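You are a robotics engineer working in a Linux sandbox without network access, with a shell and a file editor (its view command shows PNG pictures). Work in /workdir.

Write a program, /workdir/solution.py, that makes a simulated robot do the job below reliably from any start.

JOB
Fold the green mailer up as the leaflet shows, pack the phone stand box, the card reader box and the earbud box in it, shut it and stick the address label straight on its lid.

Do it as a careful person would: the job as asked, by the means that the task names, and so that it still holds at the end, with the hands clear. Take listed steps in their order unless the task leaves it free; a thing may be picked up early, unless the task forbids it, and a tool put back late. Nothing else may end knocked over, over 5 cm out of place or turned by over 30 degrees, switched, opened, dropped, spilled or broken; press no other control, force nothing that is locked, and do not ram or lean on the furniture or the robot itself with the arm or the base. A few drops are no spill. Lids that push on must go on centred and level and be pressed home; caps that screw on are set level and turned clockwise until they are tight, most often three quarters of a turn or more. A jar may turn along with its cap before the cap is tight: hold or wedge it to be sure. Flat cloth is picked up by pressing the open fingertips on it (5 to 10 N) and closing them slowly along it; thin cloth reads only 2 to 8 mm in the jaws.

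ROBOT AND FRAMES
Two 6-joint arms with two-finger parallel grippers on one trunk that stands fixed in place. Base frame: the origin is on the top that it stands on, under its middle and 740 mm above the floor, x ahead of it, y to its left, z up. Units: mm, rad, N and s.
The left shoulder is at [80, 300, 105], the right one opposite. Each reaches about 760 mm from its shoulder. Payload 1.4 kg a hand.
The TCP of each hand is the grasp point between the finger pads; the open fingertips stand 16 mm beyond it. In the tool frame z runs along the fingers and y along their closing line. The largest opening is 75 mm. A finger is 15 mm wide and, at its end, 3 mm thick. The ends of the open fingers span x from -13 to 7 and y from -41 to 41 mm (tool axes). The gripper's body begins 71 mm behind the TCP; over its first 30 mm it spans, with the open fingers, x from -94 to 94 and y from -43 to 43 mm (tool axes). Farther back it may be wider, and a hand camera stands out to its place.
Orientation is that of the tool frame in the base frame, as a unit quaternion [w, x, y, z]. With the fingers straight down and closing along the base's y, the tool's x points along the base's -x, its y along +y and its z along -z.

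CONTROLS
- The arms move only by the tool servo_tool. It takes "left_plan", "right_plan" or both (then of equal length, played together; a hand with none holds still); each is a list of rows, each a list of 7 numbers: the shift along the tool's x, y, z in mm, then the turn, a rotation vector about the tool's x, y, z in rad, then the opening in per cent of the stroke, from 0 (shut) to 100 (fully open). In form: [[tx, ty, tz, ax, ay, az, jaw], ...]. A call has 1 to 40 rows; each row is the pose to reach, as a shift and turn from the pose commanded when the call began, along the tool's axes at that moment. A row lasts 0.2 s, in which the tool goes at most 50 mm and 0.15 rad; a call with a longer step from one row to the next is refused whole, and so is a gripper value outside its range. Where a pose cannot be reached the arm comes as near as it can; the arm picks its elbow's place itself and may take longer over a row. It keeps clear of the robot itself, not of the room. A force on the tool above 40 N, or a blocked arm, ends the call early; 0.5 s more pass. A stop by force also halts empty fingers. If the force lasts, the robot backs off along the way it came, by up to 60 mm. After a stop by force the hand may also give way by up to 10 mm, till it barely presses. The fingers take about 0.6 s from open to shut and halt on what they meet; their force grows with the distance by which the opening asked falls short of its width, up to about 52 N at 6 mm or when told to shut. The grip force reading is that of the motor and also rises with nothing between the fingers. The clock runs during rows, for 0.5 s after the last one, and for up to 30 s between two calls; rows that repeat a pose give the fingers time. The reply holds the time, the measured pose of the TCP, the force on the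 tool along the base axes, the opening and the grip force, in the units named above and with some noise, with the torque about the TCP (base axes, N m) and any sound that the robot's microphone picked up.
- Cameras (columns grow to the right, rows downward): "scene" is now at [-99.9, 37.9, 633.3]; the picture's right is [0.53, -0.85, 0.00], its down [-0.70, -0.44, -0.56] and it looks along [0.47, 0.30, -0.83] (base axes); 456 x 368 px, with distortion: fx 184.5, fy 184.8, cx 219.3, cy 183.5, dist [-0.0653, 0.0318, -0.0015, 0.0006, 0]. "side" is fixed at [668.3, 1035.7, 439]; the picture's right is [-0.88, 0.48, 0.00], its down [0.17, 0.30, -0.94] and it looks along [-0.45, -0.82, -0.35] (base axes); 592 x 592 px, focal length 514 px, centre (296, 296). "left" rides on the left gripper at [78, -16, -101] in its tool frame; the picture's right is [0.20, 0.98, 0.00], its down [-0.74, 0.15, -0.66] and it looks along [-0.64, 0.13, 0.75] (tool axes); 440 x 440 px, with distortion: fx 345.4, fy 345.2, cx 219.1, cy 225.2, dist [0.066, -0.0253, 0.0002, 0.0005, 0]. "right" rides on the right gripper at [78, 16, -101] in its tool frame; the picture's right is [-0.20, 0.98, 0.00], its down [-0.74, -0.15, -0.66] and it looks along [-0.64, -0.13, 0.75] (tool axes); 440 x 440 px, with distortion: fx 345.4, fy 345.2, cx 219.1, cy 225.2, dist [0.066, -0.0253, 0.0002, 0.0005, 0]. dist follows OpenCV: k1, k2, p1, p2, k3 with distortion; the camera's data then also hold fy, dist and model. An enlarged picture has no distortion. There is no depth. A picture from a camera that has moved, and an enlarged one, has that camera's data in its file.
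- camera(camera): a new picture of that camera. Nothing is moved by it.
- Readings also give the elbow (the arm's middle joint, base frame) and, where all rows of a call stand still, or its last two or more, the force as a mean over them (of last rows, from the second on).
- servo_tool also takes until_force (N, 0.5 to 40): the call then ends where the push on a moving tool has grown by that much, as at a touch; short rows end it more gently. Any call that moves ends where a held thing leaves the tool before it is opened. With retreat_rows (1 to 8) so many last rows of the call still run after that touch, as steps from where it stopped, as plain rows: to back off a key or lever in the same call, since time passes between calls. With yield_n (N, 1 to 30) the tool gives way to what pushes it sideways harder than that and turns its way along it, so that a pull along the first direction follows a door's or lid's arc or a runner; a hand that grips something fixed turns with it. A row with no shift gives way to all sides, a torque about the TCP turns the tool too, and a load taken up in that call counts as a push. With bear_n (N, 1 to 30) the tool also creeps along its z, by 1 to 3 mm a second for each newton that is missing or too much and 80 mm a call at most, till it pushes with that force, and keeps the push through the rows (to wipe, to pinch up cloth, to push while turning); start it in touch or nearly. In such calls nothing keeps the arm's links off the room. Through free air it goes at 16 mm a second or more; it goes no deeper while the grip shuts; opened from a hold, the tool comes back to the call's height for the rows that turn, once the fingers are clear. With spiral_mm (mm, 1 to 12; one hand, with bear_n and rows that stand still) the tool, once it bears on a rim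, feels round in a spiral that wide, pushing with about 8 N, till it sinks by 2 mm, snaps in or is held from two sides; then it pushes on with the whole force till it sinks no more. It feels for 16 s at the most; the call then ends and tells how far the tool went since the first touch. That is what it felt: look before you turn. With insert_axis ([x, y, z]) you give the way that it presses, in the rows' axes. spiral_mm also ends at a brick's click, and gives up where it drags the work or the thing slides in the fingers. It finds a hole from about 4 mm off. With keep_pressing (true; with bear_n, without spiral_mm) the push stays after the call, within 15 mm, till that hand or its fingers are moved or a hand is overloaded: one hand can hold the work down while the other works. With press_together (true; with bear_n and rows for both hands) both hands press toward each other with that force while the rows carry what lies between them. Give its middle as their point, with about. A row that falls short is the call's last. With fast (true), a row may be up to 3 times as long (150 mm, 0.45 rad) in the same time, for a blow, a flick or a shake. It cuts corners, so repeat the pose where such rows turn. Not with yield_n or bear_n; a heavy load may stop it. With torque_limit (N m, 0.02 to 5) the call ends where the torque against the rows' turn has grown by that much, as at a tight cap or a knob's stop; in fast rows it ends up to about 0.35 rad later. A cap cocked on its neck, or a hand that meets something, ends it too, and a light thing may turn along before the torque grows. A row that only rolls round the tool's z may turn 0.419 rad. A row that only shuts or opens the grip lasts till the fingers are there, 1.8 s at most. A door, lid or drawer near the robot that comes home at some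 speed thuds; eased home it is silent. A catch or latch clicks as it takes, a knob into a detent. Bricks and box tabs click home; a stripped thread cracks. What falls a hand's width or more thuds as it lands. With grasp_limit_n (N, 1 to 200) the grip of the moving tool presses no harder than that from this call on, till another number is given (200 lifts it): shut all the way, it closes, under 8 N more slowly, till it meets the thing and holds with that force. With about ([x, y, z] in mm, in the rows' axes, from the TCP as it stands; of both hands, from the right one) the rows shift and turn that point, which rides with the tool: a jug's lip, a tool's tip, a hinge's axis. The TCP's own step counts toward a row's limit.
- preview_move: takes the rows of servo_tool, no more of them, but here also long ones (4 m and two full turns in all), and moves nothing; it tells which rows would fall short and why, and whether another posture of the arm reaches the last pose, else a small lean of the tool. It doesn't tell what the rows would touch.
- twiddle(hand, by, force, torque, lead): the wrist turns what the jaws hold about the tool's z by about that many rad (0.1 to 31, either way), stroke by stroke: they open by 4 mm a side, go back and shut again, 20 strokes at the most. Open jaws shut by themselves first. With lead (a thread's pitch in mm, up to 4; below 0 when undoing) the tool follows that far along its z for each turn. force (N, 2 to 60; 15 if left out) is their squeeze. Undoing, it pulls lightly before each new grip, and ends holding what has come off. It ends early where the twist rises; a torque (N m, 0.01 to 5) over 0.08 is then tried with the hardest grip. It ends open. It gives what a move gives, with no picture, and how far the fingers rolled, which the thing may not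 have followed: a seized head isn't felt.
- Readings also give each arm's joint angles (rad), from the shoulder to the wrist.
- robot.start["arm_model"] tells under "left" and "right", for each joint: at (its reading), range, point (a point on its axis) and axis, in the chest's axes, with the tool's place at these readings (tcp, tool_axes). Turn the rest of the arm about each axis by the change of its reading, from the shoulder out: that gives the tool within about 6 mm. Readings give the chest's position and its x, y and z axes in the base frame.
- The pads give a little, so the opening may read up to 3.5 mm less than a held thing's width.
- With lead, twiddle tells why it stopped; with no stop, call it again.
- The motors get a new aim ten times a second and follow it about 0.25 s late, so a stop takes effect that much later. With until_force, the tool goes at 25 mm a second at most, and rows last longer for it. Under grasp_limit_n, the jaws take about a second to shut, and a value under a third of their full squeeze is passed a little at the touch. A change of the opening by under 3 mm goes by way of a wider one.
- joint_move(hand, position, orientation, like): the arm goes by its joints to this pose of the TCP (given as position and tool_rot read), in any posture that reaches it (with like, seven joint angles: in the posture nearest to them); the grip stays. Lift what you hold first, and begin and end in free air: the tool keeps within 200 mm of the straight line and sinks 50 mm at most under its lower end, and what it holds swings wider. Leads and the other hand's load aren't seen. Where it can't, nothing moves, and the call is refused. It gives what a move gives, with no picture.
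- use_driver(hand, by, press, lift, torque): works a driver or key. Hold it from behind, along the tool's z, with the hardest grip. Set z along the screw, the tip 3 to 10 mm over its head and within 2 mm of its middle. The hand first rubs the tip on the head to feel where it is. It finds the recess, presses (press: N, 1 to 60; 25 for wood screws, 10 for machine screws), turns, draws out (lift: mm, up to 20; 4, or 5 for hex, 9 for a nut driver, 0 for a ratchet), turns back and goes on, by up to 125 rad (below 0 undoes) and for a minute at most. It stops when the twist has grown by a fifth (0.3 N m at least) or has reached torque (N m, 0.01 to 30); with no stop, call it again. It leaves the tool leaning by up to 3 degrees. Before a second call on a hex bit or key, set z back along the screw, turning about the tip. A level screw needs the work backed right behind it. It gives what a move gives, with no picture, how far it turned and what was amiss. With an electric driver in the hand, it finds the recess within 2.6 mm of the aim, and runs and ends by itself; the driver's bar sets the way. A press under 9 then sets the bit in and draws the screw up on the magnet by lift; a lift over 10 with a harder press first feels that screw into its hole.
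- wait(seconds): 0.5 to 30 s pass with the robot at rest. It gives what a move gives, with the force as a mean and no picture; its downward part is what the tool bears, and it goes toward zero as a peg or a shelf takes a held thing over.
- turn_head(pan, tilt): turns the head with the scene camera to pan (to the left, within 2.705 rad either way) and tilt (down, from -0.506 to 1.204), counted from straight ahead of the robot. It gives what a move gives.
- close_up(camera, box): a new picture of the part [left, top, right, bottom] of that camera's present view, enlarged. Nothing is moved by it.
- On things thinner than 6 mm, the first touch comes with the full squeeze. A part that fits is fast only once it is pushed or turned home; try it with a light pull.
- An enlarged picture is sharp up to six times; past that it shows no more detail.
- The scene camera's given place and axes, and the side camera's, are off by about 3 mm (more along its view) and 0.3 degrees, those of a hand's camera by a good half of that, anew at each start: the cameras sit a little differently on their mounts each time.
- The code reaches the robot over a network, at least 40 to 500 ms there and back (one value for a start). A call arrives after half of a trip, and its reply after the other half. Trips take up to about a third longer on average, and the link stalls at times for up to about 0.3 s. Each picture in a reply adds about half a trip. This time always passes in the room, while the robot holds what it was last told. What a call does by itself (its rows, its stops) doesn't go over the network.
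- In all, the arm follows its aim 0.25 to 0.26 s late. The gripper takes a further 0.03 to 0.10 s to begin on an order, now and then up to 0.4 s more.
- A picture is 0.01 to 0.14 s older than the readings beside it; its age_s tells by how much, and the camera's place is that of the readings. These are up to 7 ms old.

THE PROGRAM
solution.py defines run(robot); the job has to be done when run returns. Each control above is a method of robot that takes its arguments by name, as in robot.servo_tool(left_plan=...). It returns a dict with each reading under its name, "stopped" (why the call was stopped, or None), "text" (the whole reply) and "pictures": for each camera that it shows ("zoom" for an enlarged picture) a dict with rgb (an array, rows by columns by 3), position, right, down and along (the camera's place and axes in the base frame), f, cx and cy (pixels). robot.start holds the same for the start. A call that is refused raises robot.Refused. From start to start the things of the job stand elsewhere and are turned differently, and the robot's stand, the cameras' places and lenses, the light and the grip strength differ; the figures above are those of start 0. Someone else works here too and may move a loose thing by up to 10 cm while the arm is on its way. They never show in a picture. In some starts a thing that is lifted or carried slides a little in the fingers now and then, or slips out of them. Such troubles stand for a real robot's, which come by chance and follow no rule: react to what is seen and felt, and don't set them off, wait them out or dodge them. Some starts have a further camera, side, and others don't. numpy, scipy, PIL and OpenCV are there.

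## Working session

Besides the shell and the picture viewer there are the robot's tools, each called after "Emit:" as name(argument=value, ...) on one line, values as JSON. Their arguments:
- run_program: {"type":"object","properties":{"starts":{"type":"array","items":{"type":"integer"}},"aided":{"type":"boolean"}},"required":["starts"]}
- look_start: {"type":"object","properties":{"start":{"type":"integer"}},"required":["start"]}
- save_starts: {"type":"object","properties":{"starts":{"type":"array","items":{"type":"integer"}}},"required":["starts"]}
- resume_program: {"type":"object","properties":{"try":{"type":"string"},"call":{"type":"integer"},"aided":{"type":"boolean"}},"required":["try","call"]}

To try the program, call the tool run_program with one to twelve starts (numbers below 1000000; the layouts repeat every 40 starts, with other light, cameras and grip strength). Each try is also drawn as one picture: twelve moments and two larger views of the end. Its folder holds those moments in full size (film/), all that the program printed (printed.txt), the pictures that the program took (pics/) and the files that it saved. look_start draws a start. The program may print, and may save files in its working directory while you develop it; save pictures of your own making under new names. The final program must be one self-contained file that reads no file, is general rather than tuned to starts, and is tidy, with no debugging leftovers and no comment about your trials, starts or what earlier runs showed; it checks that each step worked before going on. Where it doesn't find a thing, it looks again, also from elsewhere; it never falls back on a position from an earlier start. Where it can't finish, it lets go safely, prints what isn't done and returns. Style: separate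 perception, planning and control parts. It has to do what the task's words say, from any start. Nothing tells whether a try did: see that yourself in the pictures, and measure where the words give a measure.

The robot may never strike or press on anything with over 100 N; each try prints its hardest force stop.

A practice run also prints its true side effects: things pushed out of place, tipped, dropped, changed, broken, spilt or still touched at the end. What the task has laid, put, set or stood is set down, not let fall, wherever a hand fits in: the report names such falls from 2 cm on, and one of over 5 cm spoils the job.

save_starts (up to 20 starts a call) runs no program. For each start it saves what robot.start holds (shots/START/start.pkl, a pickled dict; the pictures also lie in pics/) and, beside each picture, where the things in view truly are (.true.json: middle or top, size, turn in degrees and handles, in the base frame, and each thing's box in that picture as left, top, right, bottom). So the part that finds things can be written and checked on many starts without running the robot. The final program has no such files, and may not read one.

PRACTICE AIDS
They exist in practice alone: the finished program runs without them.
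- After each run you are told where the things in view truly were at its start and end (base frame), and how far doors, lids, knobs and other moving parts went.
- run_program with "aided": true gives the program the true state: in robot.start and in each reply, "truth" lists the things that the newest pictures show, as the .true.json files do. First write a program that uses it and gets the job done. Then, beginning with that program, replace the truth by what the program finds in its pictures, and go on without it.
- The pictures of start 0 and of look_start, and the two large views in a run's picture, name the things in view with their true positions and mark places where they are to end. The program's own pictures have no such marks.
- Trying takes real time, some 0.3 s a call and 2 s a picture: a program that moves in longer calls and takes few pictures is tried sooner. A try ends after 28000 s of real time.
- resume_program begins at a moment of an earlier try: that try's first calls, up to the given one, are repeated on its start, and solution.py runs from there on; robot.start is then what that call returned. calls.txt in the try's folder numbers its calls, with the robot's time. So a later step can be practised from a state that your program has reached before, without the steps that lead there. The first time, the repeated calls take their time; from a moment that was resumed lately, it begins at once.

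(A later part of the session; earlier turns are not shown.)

```bash
cd /workdir; wc -l dev/*.py
```

```text
    35 dev/dbg.py
     8 dev/e.py
    28 dev/lay.py
    64 dev/lib.py
   128 dev/lib0.py
    25 dev/lib2.py
    12 dev/mont.py
   163 dev/p0_geom.py
   288 dev/p1_see.py
   173 dev/p1_v1.py
   126 dev/p2_arm.py
    86 dev/p2_old.py
   187 dev/p3_ctl.py
   338 dev/p4_plan.py
   384 dev/p5_moves.py
   252 dev/p5_old.py
   286 dev/p5_v2.py
   198 dev/p6_v2.py
   296 dev/p6_work.py
   287 dev/p7_eyes.py
   106 dev/p8_job.py
    30 dev/t1.py
    11 dev/t10.py
    13 dev/t11.py
    11 dev/t12.py
     7 dev/t13.py
    15 dev/t14.py
    12 dev/t15.py
    19 dev/t2.py
    11 dev/t20.py
    11 dev/t21.py
     8 dev/t22.py
    18 dev/t23.py
    18 dev/t24.py
    43 dev/t25.py
    19 dev/t3.py
    24 dev/t30.py
    16 dev/t4.py
    38 dev/t5.py
    40 dev/t6.py
    16 dev/t7.py
    13 dev/t8.py
    11 dev/t9.py
    10 dev/tw.py
   214 dev/twin.py
    85 dev/x.py
  4183 total
```

```bash
cd /workdir; cat dev/p0_geom.py dev/p4_plan.py
```

```text
import copy

import cv2
import numpy as np
from scipy.sparse.csgraph import dijkstra
from scipy.spatial.transform import Rotation

HANDS = ("left", "right")
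EX, EY, EZ = np.eye(3)


# ----------------------------------------------------------------------------
# Geometry
# ----------------------------------------------------------------------------

def unit(v):
    v = np.asarray(v, float)
    return v / np.linalg.norm(v)


def dot(a, b):
    return (a * b).sum(-1)


def rot(vector):
    """Rotation matrix of a rotation vector."""
    return cv2.Rodrigues(np.asarray(vector, float))[0]


def rotvec(R):
    return Rotation.from_matrix(R).as_rotvec()


def pose(R=np.eye(3), p=(0, 0, 0)):
    T = np.eye(4)
    T[:3, :3], T[:3, 3] = R, p
    return T


def inv(T):
    return pose(T[:3, :3].T, -T[:3, :3].T @ T[:3, 3])


def apply(T, points):
    return np.asarray(points, float) @ T[:3, :3].T + T[:3, 3]


def shift(v):
    return pose(p=v)


def turn_about(point, vector):
    """The motion that turns by a rotation vector about a point."""
    R = rot(vector)
    return pose(R, np.asarray(point, float) - R @ np.asarray(point, float))


def flat_pose(x, y, yaw, z=0.0):
    return pose(rot(EZ * yaw), (x, y, z))


def yaw_of(T):
    return float(np.arctan2(T[1, 0], T[0, 0]))


def wrap(angle, period=2 * np.pi):
    return (angle + period / 2) % period - period / 2


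def blend(A, B, t):
    return pose(A[:3, :3] @ rot(rotvec(A[:3, :3].T @ B[:3, :3]) * t), A[:3, 3] * (1 - t) + B[:3, 3] * t)


def gap(A, B):
    """Distance and angle between two poses."""
    return np.linalg.norm(A[:3, 3] - B[:3, 3]), np.linalg.norm(rotvec(A[:3, :3].T @ B[:3, :3]))


def axes(z, x=None, y=None):
    """Tool axes with the fingers along z and the tool's x or y as near as can be to the one given."""
    z = unit(z)
    if y is not None:
        x = unit(np.cross(y, z))
    y = unit(np.cross(z, x))
    return np.column_stack([np.cross(y, z), y, z])


def inside(polygon, xy):
    """Which of the points lie in the polygon."""
    a, b = polygon[:, None], np.roll(polygon, -1, 0)[:, None]
    x, y = xy[None, :, 0], xy[None, :, 1]
    spans = (a[..., 1] > y) != (b[..., 1] > y)
    rise = np.where(spans, b[..., 1] - a[..., 1], 1.0)
    return (spans & (x < a[..., 0] + (y - a[..., 1]) * (b[..., 0] - a[..., 0]) / rise)).sum(0) % 2 == 1


# ----------------------------------------------------------------------------
# The mailer's die cut. Its frame: x towards the front wall, z up, origin under
# the floor's middle. Names end in + or - for the side of y they lie on.
# ----------------------------------------------------------------------------

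CARD = 3.0
HALF_X, HALF_Y = 61.5, 103.0


class Panel:
    """A flat piece of the blank; the outline's closing edge is its crease."""

    def __init__(self, parent, pivot, axis, outline, creases=()):
        self.parent, self.axis = parent, np.array(axis, float)
        self.pivot = np.array([*pivot, CARD / 2])
        self.outline = np.array(outline, float)
        self.cuts = [(self.outline[i], self.outline[i + 1]) for i in range(len(outline) - 1) if i not in creases]


def die_cut():
    def both(half):
        return half + [(x, -y) for x, y in half[::-1]]

    def across(half):
        return half + [(-x, y) for x, y in half[::-1]]

    notch = [(126.5, 10), (122, 8.9), (118.5, 6), (116.5, 0), (118.5, -6), (122, -8.9), (126.5, -10)]
    corner = [(-285.5 - 22 * np.sin(a), 66 + 22 * np.cos(a)) for a in np.linspace(0, np.pi / 2, 5)]
    panels = {
        "floor": Panel(None, (0, 0), EZ, both([(-HALF_X, HALF_Y), (HALF_X, HALF_Y)]), creases=(0, 1, 2)),
        "front": Panel("floor", (HALF_X, 0), -EY, [(HALF_X, 100), (126.5, 100)] + notch + [(126.5, -100), (HALF_X, -100)], (0, 9)),
        "back": Panel("floor", (-HALF_X, 0), EY, both([(-HALF_X, 100), (-128, 100)]), creases=(0, 1, 2)),
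        "lid": Panel("back", (-128, 0), EY, both([(-128, 92.5), (-248.5, 92.5)]), creases=(0, 1, 2)),
        "tuck": Panel("lid", (-248.5, 0), EY, both([(-248.5, 88)] + corner)),
    }
    sides = {
        "front ear": ("front", 100, [(65.7, 100), (65.7, 155), (69, 158.5), (108, 158.5), (123, 133), (124, 100)], ()),
        "back ear": ("back", 100, [(-66, 100), (-66, 155), (-69.5, 158.5), (-110, 158.5), (-123.5, 134), (-125, 100)], ()),
        "outer": ("floor", HALF_Y, across([(63, HALF_Y), (63, 168)]), (1,)),
        "top": ("outer", 168, across([(60, 168), (60, 174.5)]), (0, 1, 2)),
        "inner": ("top", 174.5, across([(59.5, 174.5), (56.5, 240), (44, 240), (43, 243), (23, 243), (22, 240)]), (2, 3, 4, 6, 7, 8)),
        "wing": ("lid", 92.5, [(-131.5, 92.5), (-134, 104), (-143, 120), (-159, 136), (-181, 149), (-222.5, 149), (-241, 92.5)], ()),
    }
    for side, tag in ((1, "+"), (-1, "-")):
        for name, (parent, crease, outline, creases) in sides.items():
            parent += tag if parent in sides else ""
            panels[name + tag] = Panel(parent, (0, side * crease), side * EX, [(x, side * y) for x, y in outline], creases)
    for x in (-32.5, 32.5):
        for y in (-97.5, 97.5):
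            slot = np.array([(x - 13, y - 2.25), (x + 13, y - 2.25), (x + 13, y + 2.25), (x - 13, y + 2.25)])
            panels["floor"].cuts += [(slot[i], slot[i - 1]) for i in range(4)]
            SLOTS.append(slot)
    return panels


SLOTS = []
PANELS = die_cut()


def panel_poses(place, angles):
    """Each panel's pose, for the floor's pose and the creases' angles in degrees."""
    poses = {}
    for name, panel in PANELS.items():
        poses[name] = place if panel.parent is None else poses[panel.parent]
        if angles.get(name):
            poses[name] = poses[name] @ turn_about(panel.pivot, panel.axis * np.radians(angles[name]))
    return poses


# ----------------------------------------------------------------------------
# Planning, part 1: what is in the way. Things are prisms, the robot is balls.
# ----------------------------------------------------------------------------

SOFT = {"lid": 6, "wing+": 12, "wing-": 12, "tuck": 20}  # how far these give way, without harm, once they are in the air
FAR = 25.0  # clearances are not told apart beyond this


class Solid:
    """A convex outline drawn out along the z of a pose."""

    def __init__(self, T, outline, low, high):
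        self.pose, self.outline, self.low, self.high = T, np.asarray(outline, float), low, high
        self.back = inv(T).astype(np.float32)
        self.extents = (self.outline @ FAN).max(0).astype(np.float32)
        self.middle = apply(T, [*self.outline.mean(0), (low + high) / 2])
        self.raised = self.middle[2] > 40
        self.radius = np.hypot(np.linalg.norm(self.outline - self.outline.mean(0), axis=1).max(), (high - low) / 2)

    @property
    def corners(self):
        return apply(self.pose, [(*xy, z) for xy in self.outline for z in (self.low, self.high)])

    def clearance(self, centres, radii):
        """Which balls come near, and how near."""
        rise = np.abs(centres @ self.back[2, :3] + (self.back[2, 3] - (self.low + self.high) / 2)) - (self.high - self.low) / 2
        near = np.flatnonzero(rise - radii < FAR)
        rise = rise[near]
        aside = ((centres[near] @ self.back[:2, :3].T + self.back[:2, 3]) @ FAN - self.extents).max(1)
        return near, np.where((rise > 0) & (aside > 0), np.hypot(rise, aside), np.maximum(rise, aside)) - radii[near]


def rectangle(length, width):
    return np.array([(1, 1), (-1, 1), (-1, -1), (1, -1)]) * [length / 2, width / 2]


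class Box(Solid):
    """A box of a length, width and height that stands on the plane of its pose."""

    def __init__(self, T, size):
        super().__init__(T, rectangle(*size[:2]), 0, size[2])
        self.size = size


def card_solids(place, angles):
    return {name: Solid(T, PANELS[name].outline, 0, CARD) for name, T in panel_poses(place, angles).items()}


def card_balls(place, angles):
    """Rows of centre and radius that cover the mailer roughly."""
    solids = card_solids(place, angles).values()
    return np.array([(*(solid.middle + (corner - solid.middle) * t), 22) for solid in solids for corner in solid.corners[::2] for t in (0.3, 0.9)])


def hand_balls():
    """Rows of x, y, z in the tool frame with the jaws shut, radius, and the side of the finger that carries the ball."""
    balls = []
    for side in (1, -1):
        corners = finger_points(0, side).reshape(len(FINGER), 4, 3)
        for z in (TIP, 8, 0, -8, -16, -24, -33, -42, -51):
            section = np.array([[np.interp(-z, -FINGER[:, 0], corners[:, i, k]) for k in range(3)] for i in range(4)])
            points = section if z > -10 else [*section, section[[0, 2]].mean(0), section[[1, 3]].mean(0)]
            balls += [(*p, 0, side) for p in points]
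        balls += [(x, side * 13, -58, 14, side) for x in (-82, -57, -31, -5)]
    balls += [(x, y, -68, 14, 0) for x in (-85, -57, -31, -5) for y in (-31, 0, 31)]
    balls += [(-44, 0, z, 34, 0) for z in (-100, -130, -160)] + [(-82, 0, -88, 22, 0)]
    return np.array(balls, float)


HAND = hand_balls()
ARM_RADII = np.array([20, 7, 7, 35, 35, 32, 36, 34, 34, 34, 34, 38, 46, 38, 38, 38, 40])
TIP_RANGE = np.r_[TIP - HAND[:, 2], np.full(len(ARM_RADII), 120.0)]
# Balls are blown up the more, the farther they are from the fingertips, for the doubt in their place.
RADII = (np.r_[HAND[:, 3], ARM_RADII] + np.clip(TIP_RANGE / 25, 0, 4)).astype(np.float32)
IS_TIP = TIP_RANGE < 10
IS_FINGER = np.r_[HAND[:, 4] != 0, np.zeros(len(ARM_RADII), bool)] & (TIP_RANGE < 62)
COARSE = np.flatnonzero((RADII > 6) | (TIP_RANGE == 0) | (TIP_RANGE == 24) | (TIP_RANGE == 49))
POLE = np.array([(0, 0, 20, 48), (0, 0, 65, 38)] + [(-155 * t, 0, 100 + 430 * t, 24) for t in np.linspace(0, 1, 16)]
                + [(-160, 0, 570, 25), (-150, 0, 630, 75)], float)


def arm_balls(kin, q, opening):
    """Centres of the balls of hand and arm, for true joint angles."""
    T, places, turns = kin.chain(q)
    local = HAND[:, :3] + np.outer(HAND[:, 4], EY) * opening / 2
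    camera = np.array([84, -17 * kin.side, -108])
    local = np.vstack([local, camera, [(45, -11 * kin.side, -109), (12, -6 * kin.side, -110)]])
    hand = local @ np.swapaxes(T[..., :3, :3], -1, -2) + T[..., None, :3, 3]
    shoulder, elbow, wrist, centre = (places[..., i, :] for i in range(1, 5))
    under = -kin.side * turns[..., 4, :]
    fore = (wrist - elbow) / np.hypot(kin.FORE, kin.CRANK)
    crank = elbow + 58 * np.cross(fore, turns[..., 2, :]) + 25 * fore
    links = [centre - 55 * under, centre - 85 * under, (wrist + centre) / 2 - 35 * under, wrist]
    links += [wrist + (crank - wrist) * t for t in (0.2, 0.4, 0.6, 0.8, 1.0)] + [elbow]
    links += [elbow + (shoulder - elbow) * t for t in (0.25, 0.5, 0.75, 1.0)]
    return np.concatenate([hand, np.stack(links, -2)], -2).astype(np.float32)


def coarse(centres):
    """Rows of centre and radius that stand for an arm, in one pose or many, as an obstacle."""
    centres = centres[..., COARSE, :]
    return np.c_[centres.reshape(-1, 3), np.broadcast_to(np.maximum(RADII[COARSE], 10), centres.shape[:-1]).ravel()]


def clearance(centres, solids, balls=(), touch=(), grip=()):
    """The least clearance of each of some arm poses from the table, solids and balls.

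    The fingertips may touch what is named in `touch`, the whole fingers what is named in `grip`."""
    count = len(centres)
    flat, radii = centres.reshape(-1, 3), np.tile(RADII, count)
    least = np.minimum(flat[:, 2] - radii, FAR)
    if "table" in touch:
        least[np.tile(IS_TIP, count)] = FAR
    low, high = flat.min(0) - 60, flat.max(0) + 60
    for name, solid in solids.items():
        if np.linalg.norm(np.clip(solid.middle, low, high) - solid.middle) < solid.radius:
            near, free = solid.clearance(flat, radii)
            free += SOFT.get(name, 0) * solid.raised
            if name in touch or name in grip:
                free[(IS_FINGER if name in grip else IS_TIP)[near % len(RADII)]] = FAR
            least[near] = np.minimum(least[near], free)
    least = least.reshape(count, -1).min(1)
    balls = np.vstack([POLE, *balls]).astype(np.float32)
    balls = balls[np.linalg.norm(np.clip(balls[:, :3], low, high) - balls[:, :3], axis=1) < balls[:, 3]]
    some = np.flatnonzero(least > -FAR)
    if len(balls) and len(some):
        mine = centres[some][:, COARSE].reshape(-1, 3)
        square = (mine ** 2).sum(1)[:, None] + (balls[:, :3] ** 2).sum(1) - 2 * mine @ balls[:, :3].T
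        free = (np.sqrt(np.maximum(square, 0)) - balls[:, 3]).min(1).reshape(len(some), -1) - np.maximum(RADII[COARSE], 10)
        least[some] = np.minimum(least[some], free.min(1))
    return least


def load_clearance(T, load, solids, balls=()):
    """The least clearance of some points of the tool frame, in each of some tool poses."""
    points = (load @ np.swapaxes(T[:, :3, :3], 1, 2) + T[:, None, :3, 3]).reshape(-1, 3).astype(np.float32)
    balls = np.vstack([POLE, *balls])
    least = np.minimum(points[:, 2], (np.linalg.norm(points[:, None] - balls[:, :3], axis=2) - balls[:, 3]).min(1))
    for solid in solids.values():
        near, free = solid.clearance(points, np.zeros(len(points)))
        least[near] = np.minimum(least[near], free)
    return np.minimum(least.reshape(len(T), -1).min(1), FAR)


def own_clearance(kin, centres):
    """How far each hand pose keeps from its own arm's base and upper arm."""
    hand = centres[:, COARSE[COARSE < len(HAND) + 5]]
    column = np.concatenate([centres[:, -3:], np.broadcast_to(np.float32([*kin.base[:2], 30]), (len(centres), 1, 3))], 1)
    distance = np.linalg.norm(hand[:, :, None] - column[:, None], axis=-1).min(2)
    return (distance - RADII[COARSE[COARSE < len(HAND) + 5]]).min(1) - 48


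# ----------------------------------------------------------------------------
# Planning, part 2: choosing tool poses and ways through free air
# ----------------------------------------------------------------------------

def tool_axes(bearing, dip, roll=0.0):
    """Tool axes for fingers that point along a bearing and dip under the level, all in degrees.

    With no roll the camera is uppermost and the jaws close levelly; at 90 they close in the upright plane."""
    a, b, c = (np.radians(v)[..., None] for v in np.broadcast_arrays(*map(np.float64, (bearing, dip, roll))))
    ahead = np.cos(a) * EX + np.sin(a) * EY
    z, up = np.cos(b) * ahead - np.sin(b) * EZ, np.sin(b) * ahead + np.cos(b) * EZ
    x = np.cos(c) * up + np.sin(c) * np.cross(z, up)
    return np.stack([x, np.cross(z, x), z], -1).reshape(-1, 3, 3)


def grid(*values):
    return [v.ravel() for v in np.meshgrid(*values, indexing="ij")]


def all_axes(dips):
    """Tool axes spread evenly over all bearings and rolls."""
    bearings = [np.linspace(0, 360, max(1, int(26 * np.cos(np.radians(dip)))), endpoint=False) for dip in dips]
    return np.vstack([tool_axes(*grid(b, dip, np.arange(0, 360, 18))) for b, dip in zip(bearings, dips)])


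ANY_AXES = all_axes((90, 77, 64, 51, 38, 25, 12))
LOW_AXES = all_axes((51, 42, 34, 26, 19, 12))


def poses_at(axes_, point, spot):
    """The tool poses with these axes that put a spot of the tool at a point."""
    T = np.zeros((len(axes_), 4, 4))
    T[:, :3, :3], T[:, 3, 3] = axes_, 1
    T[:, :3, 3] = point - (axes_ @ np.asarray(spot, float)[..., None])[..., 0]
    return T


def tip_corners(opening, side):
    """Corners of one fingertip, or with side 0 of both."""
    return np.vstack([finger_points(opening, s)[0] for s in ((side,) if side else (1, -1))])


def touching(axes_, point, push, opening=0.0, side=0):
    """The tool poses in which a fingertip, pushing along a direction, just meets a face at a point."""
    corners = tip_corners(opening, side)
    lead = ((push @ axes_) @ (corners - corners.mean(0)).T).max(1)
    return poses_at(axes_, point - lead[:, None] * push, corners.mean(0))


class Station:
    """One stop of a move: the tool poses to choose from, in the mailer's frame, and what holds there."""

    def __init__(self, poses, opening, angles, touch=(), grip=(), push=None, spot=(0, 0, TIP), bias=0.0, tag=None, keep=False):
        self.poses, self.opening, self.angles = poses, opening, angles
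        self.touch, self.grip, self.push, self.spot, self.tag = touch, grip, push, np.array(spot, float), tag
        self.bias = np.broadcast_to(bias, len(poses))
        self.keep = keep  # the choice made at the station before holds here too
        self.place = None  # where the mailer lies by then, if it is moved
        self.swing = 1.2  # how far a joint may turn on the way here
        self.pose = None

    def like(self, poses, **changes):
        other = Station(poses, self.opening, self.angles, self.touch, self.grip, None, self.spot, keep=True)
        other.__dict__.update(changes)
        return other


class Room:
    """The arms' models, the mailer's place and the other things, as a plan sees them."""

    def __init__(self, kins, place, things):
        self.kins, self.place, self.things = kins, place, things

    def solids(self, angles, place=None):
        return {**self.things, **card_solids(self.place if place is None else place, angles)}

    def place_at(self, station):
        return self.place if station.place is None else station.place

    def rate(self, hand, station, which, balls=()):
        """The cost of some of a station's poses, endless where they cannot be taken, and their joint angles."""
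        kin, T = self.kins[hand], self.place_at(station) @ station.poses[which]
        q, slack = kin.solve(T)[0], kin.slack(T)
        cost = np.full(len(T), np.inf)
        ok = np.flatnonzero((slack > 0.04) & (np.abs(q[:, 4] - np.pi / 2) < 1.35) & np.isfinite(station.bias[which]))
        if len(ok):
            centres = arm_balls(kin, q[ok], station.opening)
            free = np.minimum(clearance(centres, self.solids(station.angles, station.place), balls, station.touch, station.grip), own_clearance(kin, centres))
            cost[ok] = np.where(free > 0, 3 * np.exp(-np.maximum(free, 0) / 5), np.inf) + 2 * np.exp(-slack[ok] / 0.08) + station.bias[which][ok]
        return cost, q

    def chain(self, hand, stations, balls=(), turn=0.42):
        """Picks one pose at each station so that the tool turns little between them. Returns the cost."""
        trail, which, total, q = [], None, None, None
        for before, station in zip([None] + stations, stations):
            if before is None:
                which, origin = np.arange(len(station.poses)), None
                total, q = self.rate(hand, station, which, balls)
            elif station.keep:
                cost, q_now = self.rate(hand, station, which, balls)
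                origin, total, q = np.arange(len(which)), total + np.where(np.abs(q_now - q).max(1) < station.swing, cost, np.inf), q_now
            else:
                a, b = before.poses[which, :3, :3].reshape(-1, 9), station.poses[:, :3, :3].reshape(-1, 9)
                apart = np.sqrt(np.maximum(3 - a @ b.T, 0))
                which = np.flatnonzero(apart.min(0) < turn)
                cost, q_now = self.rate(hand, station, which, balls)
                which, cost, q_now = (v[np.isfinite(cost)] for v in (which, cost, q_now))
                apart = apart[:, which]
                jump = np.abs(q[:, None, 3:] - q_now[None, :, 3:]).max(2)
                ways = np.where((apart < turn) & (jump < 0.8), total[:, None] + 6 * apart ** 2 + 2 * jump ** 2, np.inf)
                origin, total, q = ways.argmin(0), ways.min(0) + cost, q_now
            best = np.argsort(total)[:250]
            best = best[np.isfinite(total[best])]
            if not len(best):
                self.stuck, self.trail = len(trail), trail
                return np.inf
            which, total, q = which[best], total[best], q[best]
            trail.append((which, None if origin is None else origin[best]))
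        at = 0
        for station, (which, origin) in zip(stations[::-1], trail[::-1]):
            station.pose = station.poses[which[at]]
            at = None if origin is None else origin[at]
        return total[0] / len(stations)

    def sweep(self, hand, stations):
        """The balls that an arm passes through at its chosen poses."""
        kin = self.kins[hand]
        return np.vstack([coarse(arm_balls(kin, kin.solve(self.place_at(s) @ s.pose)[0], s.opening)) for s in stations])


def route(kin, start, goal, openings, solids, balls, rng, load=None):
    """True joint angles and jaw openings to pass through from start to goal in free air, or None.

    The load is points of what the hand carries, in the tool frame."""
    swings = np.array([450, 450, 400, 300, 220, 130])

    def free(q, opening):
        centres = arm_balls(kin, q, opening)
        least = np.minimum(clearance(centres, solids, balls), own_clearance(kin, centres))
        return least if load is None else np.minimum(least, load_clearance(kin.forward(q), load, solids, balls))

    def raised(q):
        T = kin.forward(q)
        moves = ((30, 0), (0, 30), (60, 0), (0, 60), (40, 60), (110, 0), (90, 70), (200, 0))
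        return [kin.solve(shift(up * EZ - back * T[:3, 2]) @ T)[0] for up, back in moves]

    def clear(j, i):
        q = np.linspace(nodes[i], nodes[j], 2 + int(np.abs(nodes[i] - nodes[j]) @ swings / 22))
        wanted = np.full(len(q), 14.0)
        for end in (0, 1):
            wanted = np.minimum(wanted, at_ends[end] - 1.5 + np.abs(q - nodes[end]) @ swings / 25)
        return all((free(q, opening) >= wanted).all() for opening in {jaw(i), jaw(j)})

    def jaw(node):
        return openings[0] if node == 0 or 2 <= node < 10 else openings[1]

    nodes = np.array([start, goal])
    at_ends, verdicts = [free(nodes[[end]], openings[end])[0] for end in (0, 1)], {}
    for extra in (0, 25, 80, 150):
        if extra:
            more = start + (goal - start) * rng.random((extra, 1)) + rng.normal(0, 1, (extra, 6)) * [.35, .35, .35, .5, .5, .6] - [0, .3, .1, 0, 0, 0]
            more = np.vstack([raised(start), raised(goal), more]) if extra == 25 else more
            more = np.clip(more, kin.low + 0.06, kin.high - 0.06)
            more[:, 4] = np.clip(more[:, 4], 0.25, np.pi - 0.25)
            nodes = np.vstack([nodes, more[(free(more, openings[1]) > 14) | (np.arange(len(more)) < 16 * (extra == 25))]])
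        length = np.linalg.norm((nodes[:, None] - nodes) * [2, 2, 2, 1, 1, 0.7], axis=2) + 0.15
        for _ in range(80):
            for (i, j), good in verdicts.items():
                if not good:
                    length[i, j] = length[j, i] = np.inf
            before = dijkstra(length, indices=0, return_predecessors=True)[1]
            if before[1] < 0:
                break
            way = [1]
            while way[-1]:
                way.append(before[way[-1]])
            for edge in zip(way, way[1:]):
                if edge not in verdicts:
                    verdicts[edge] = clear(*edge)
                if not verdicts[edge]:
                    break
            else:
                return [(nodes[node], jaw(node)) for node in way[-2::-1]]
    return None
```

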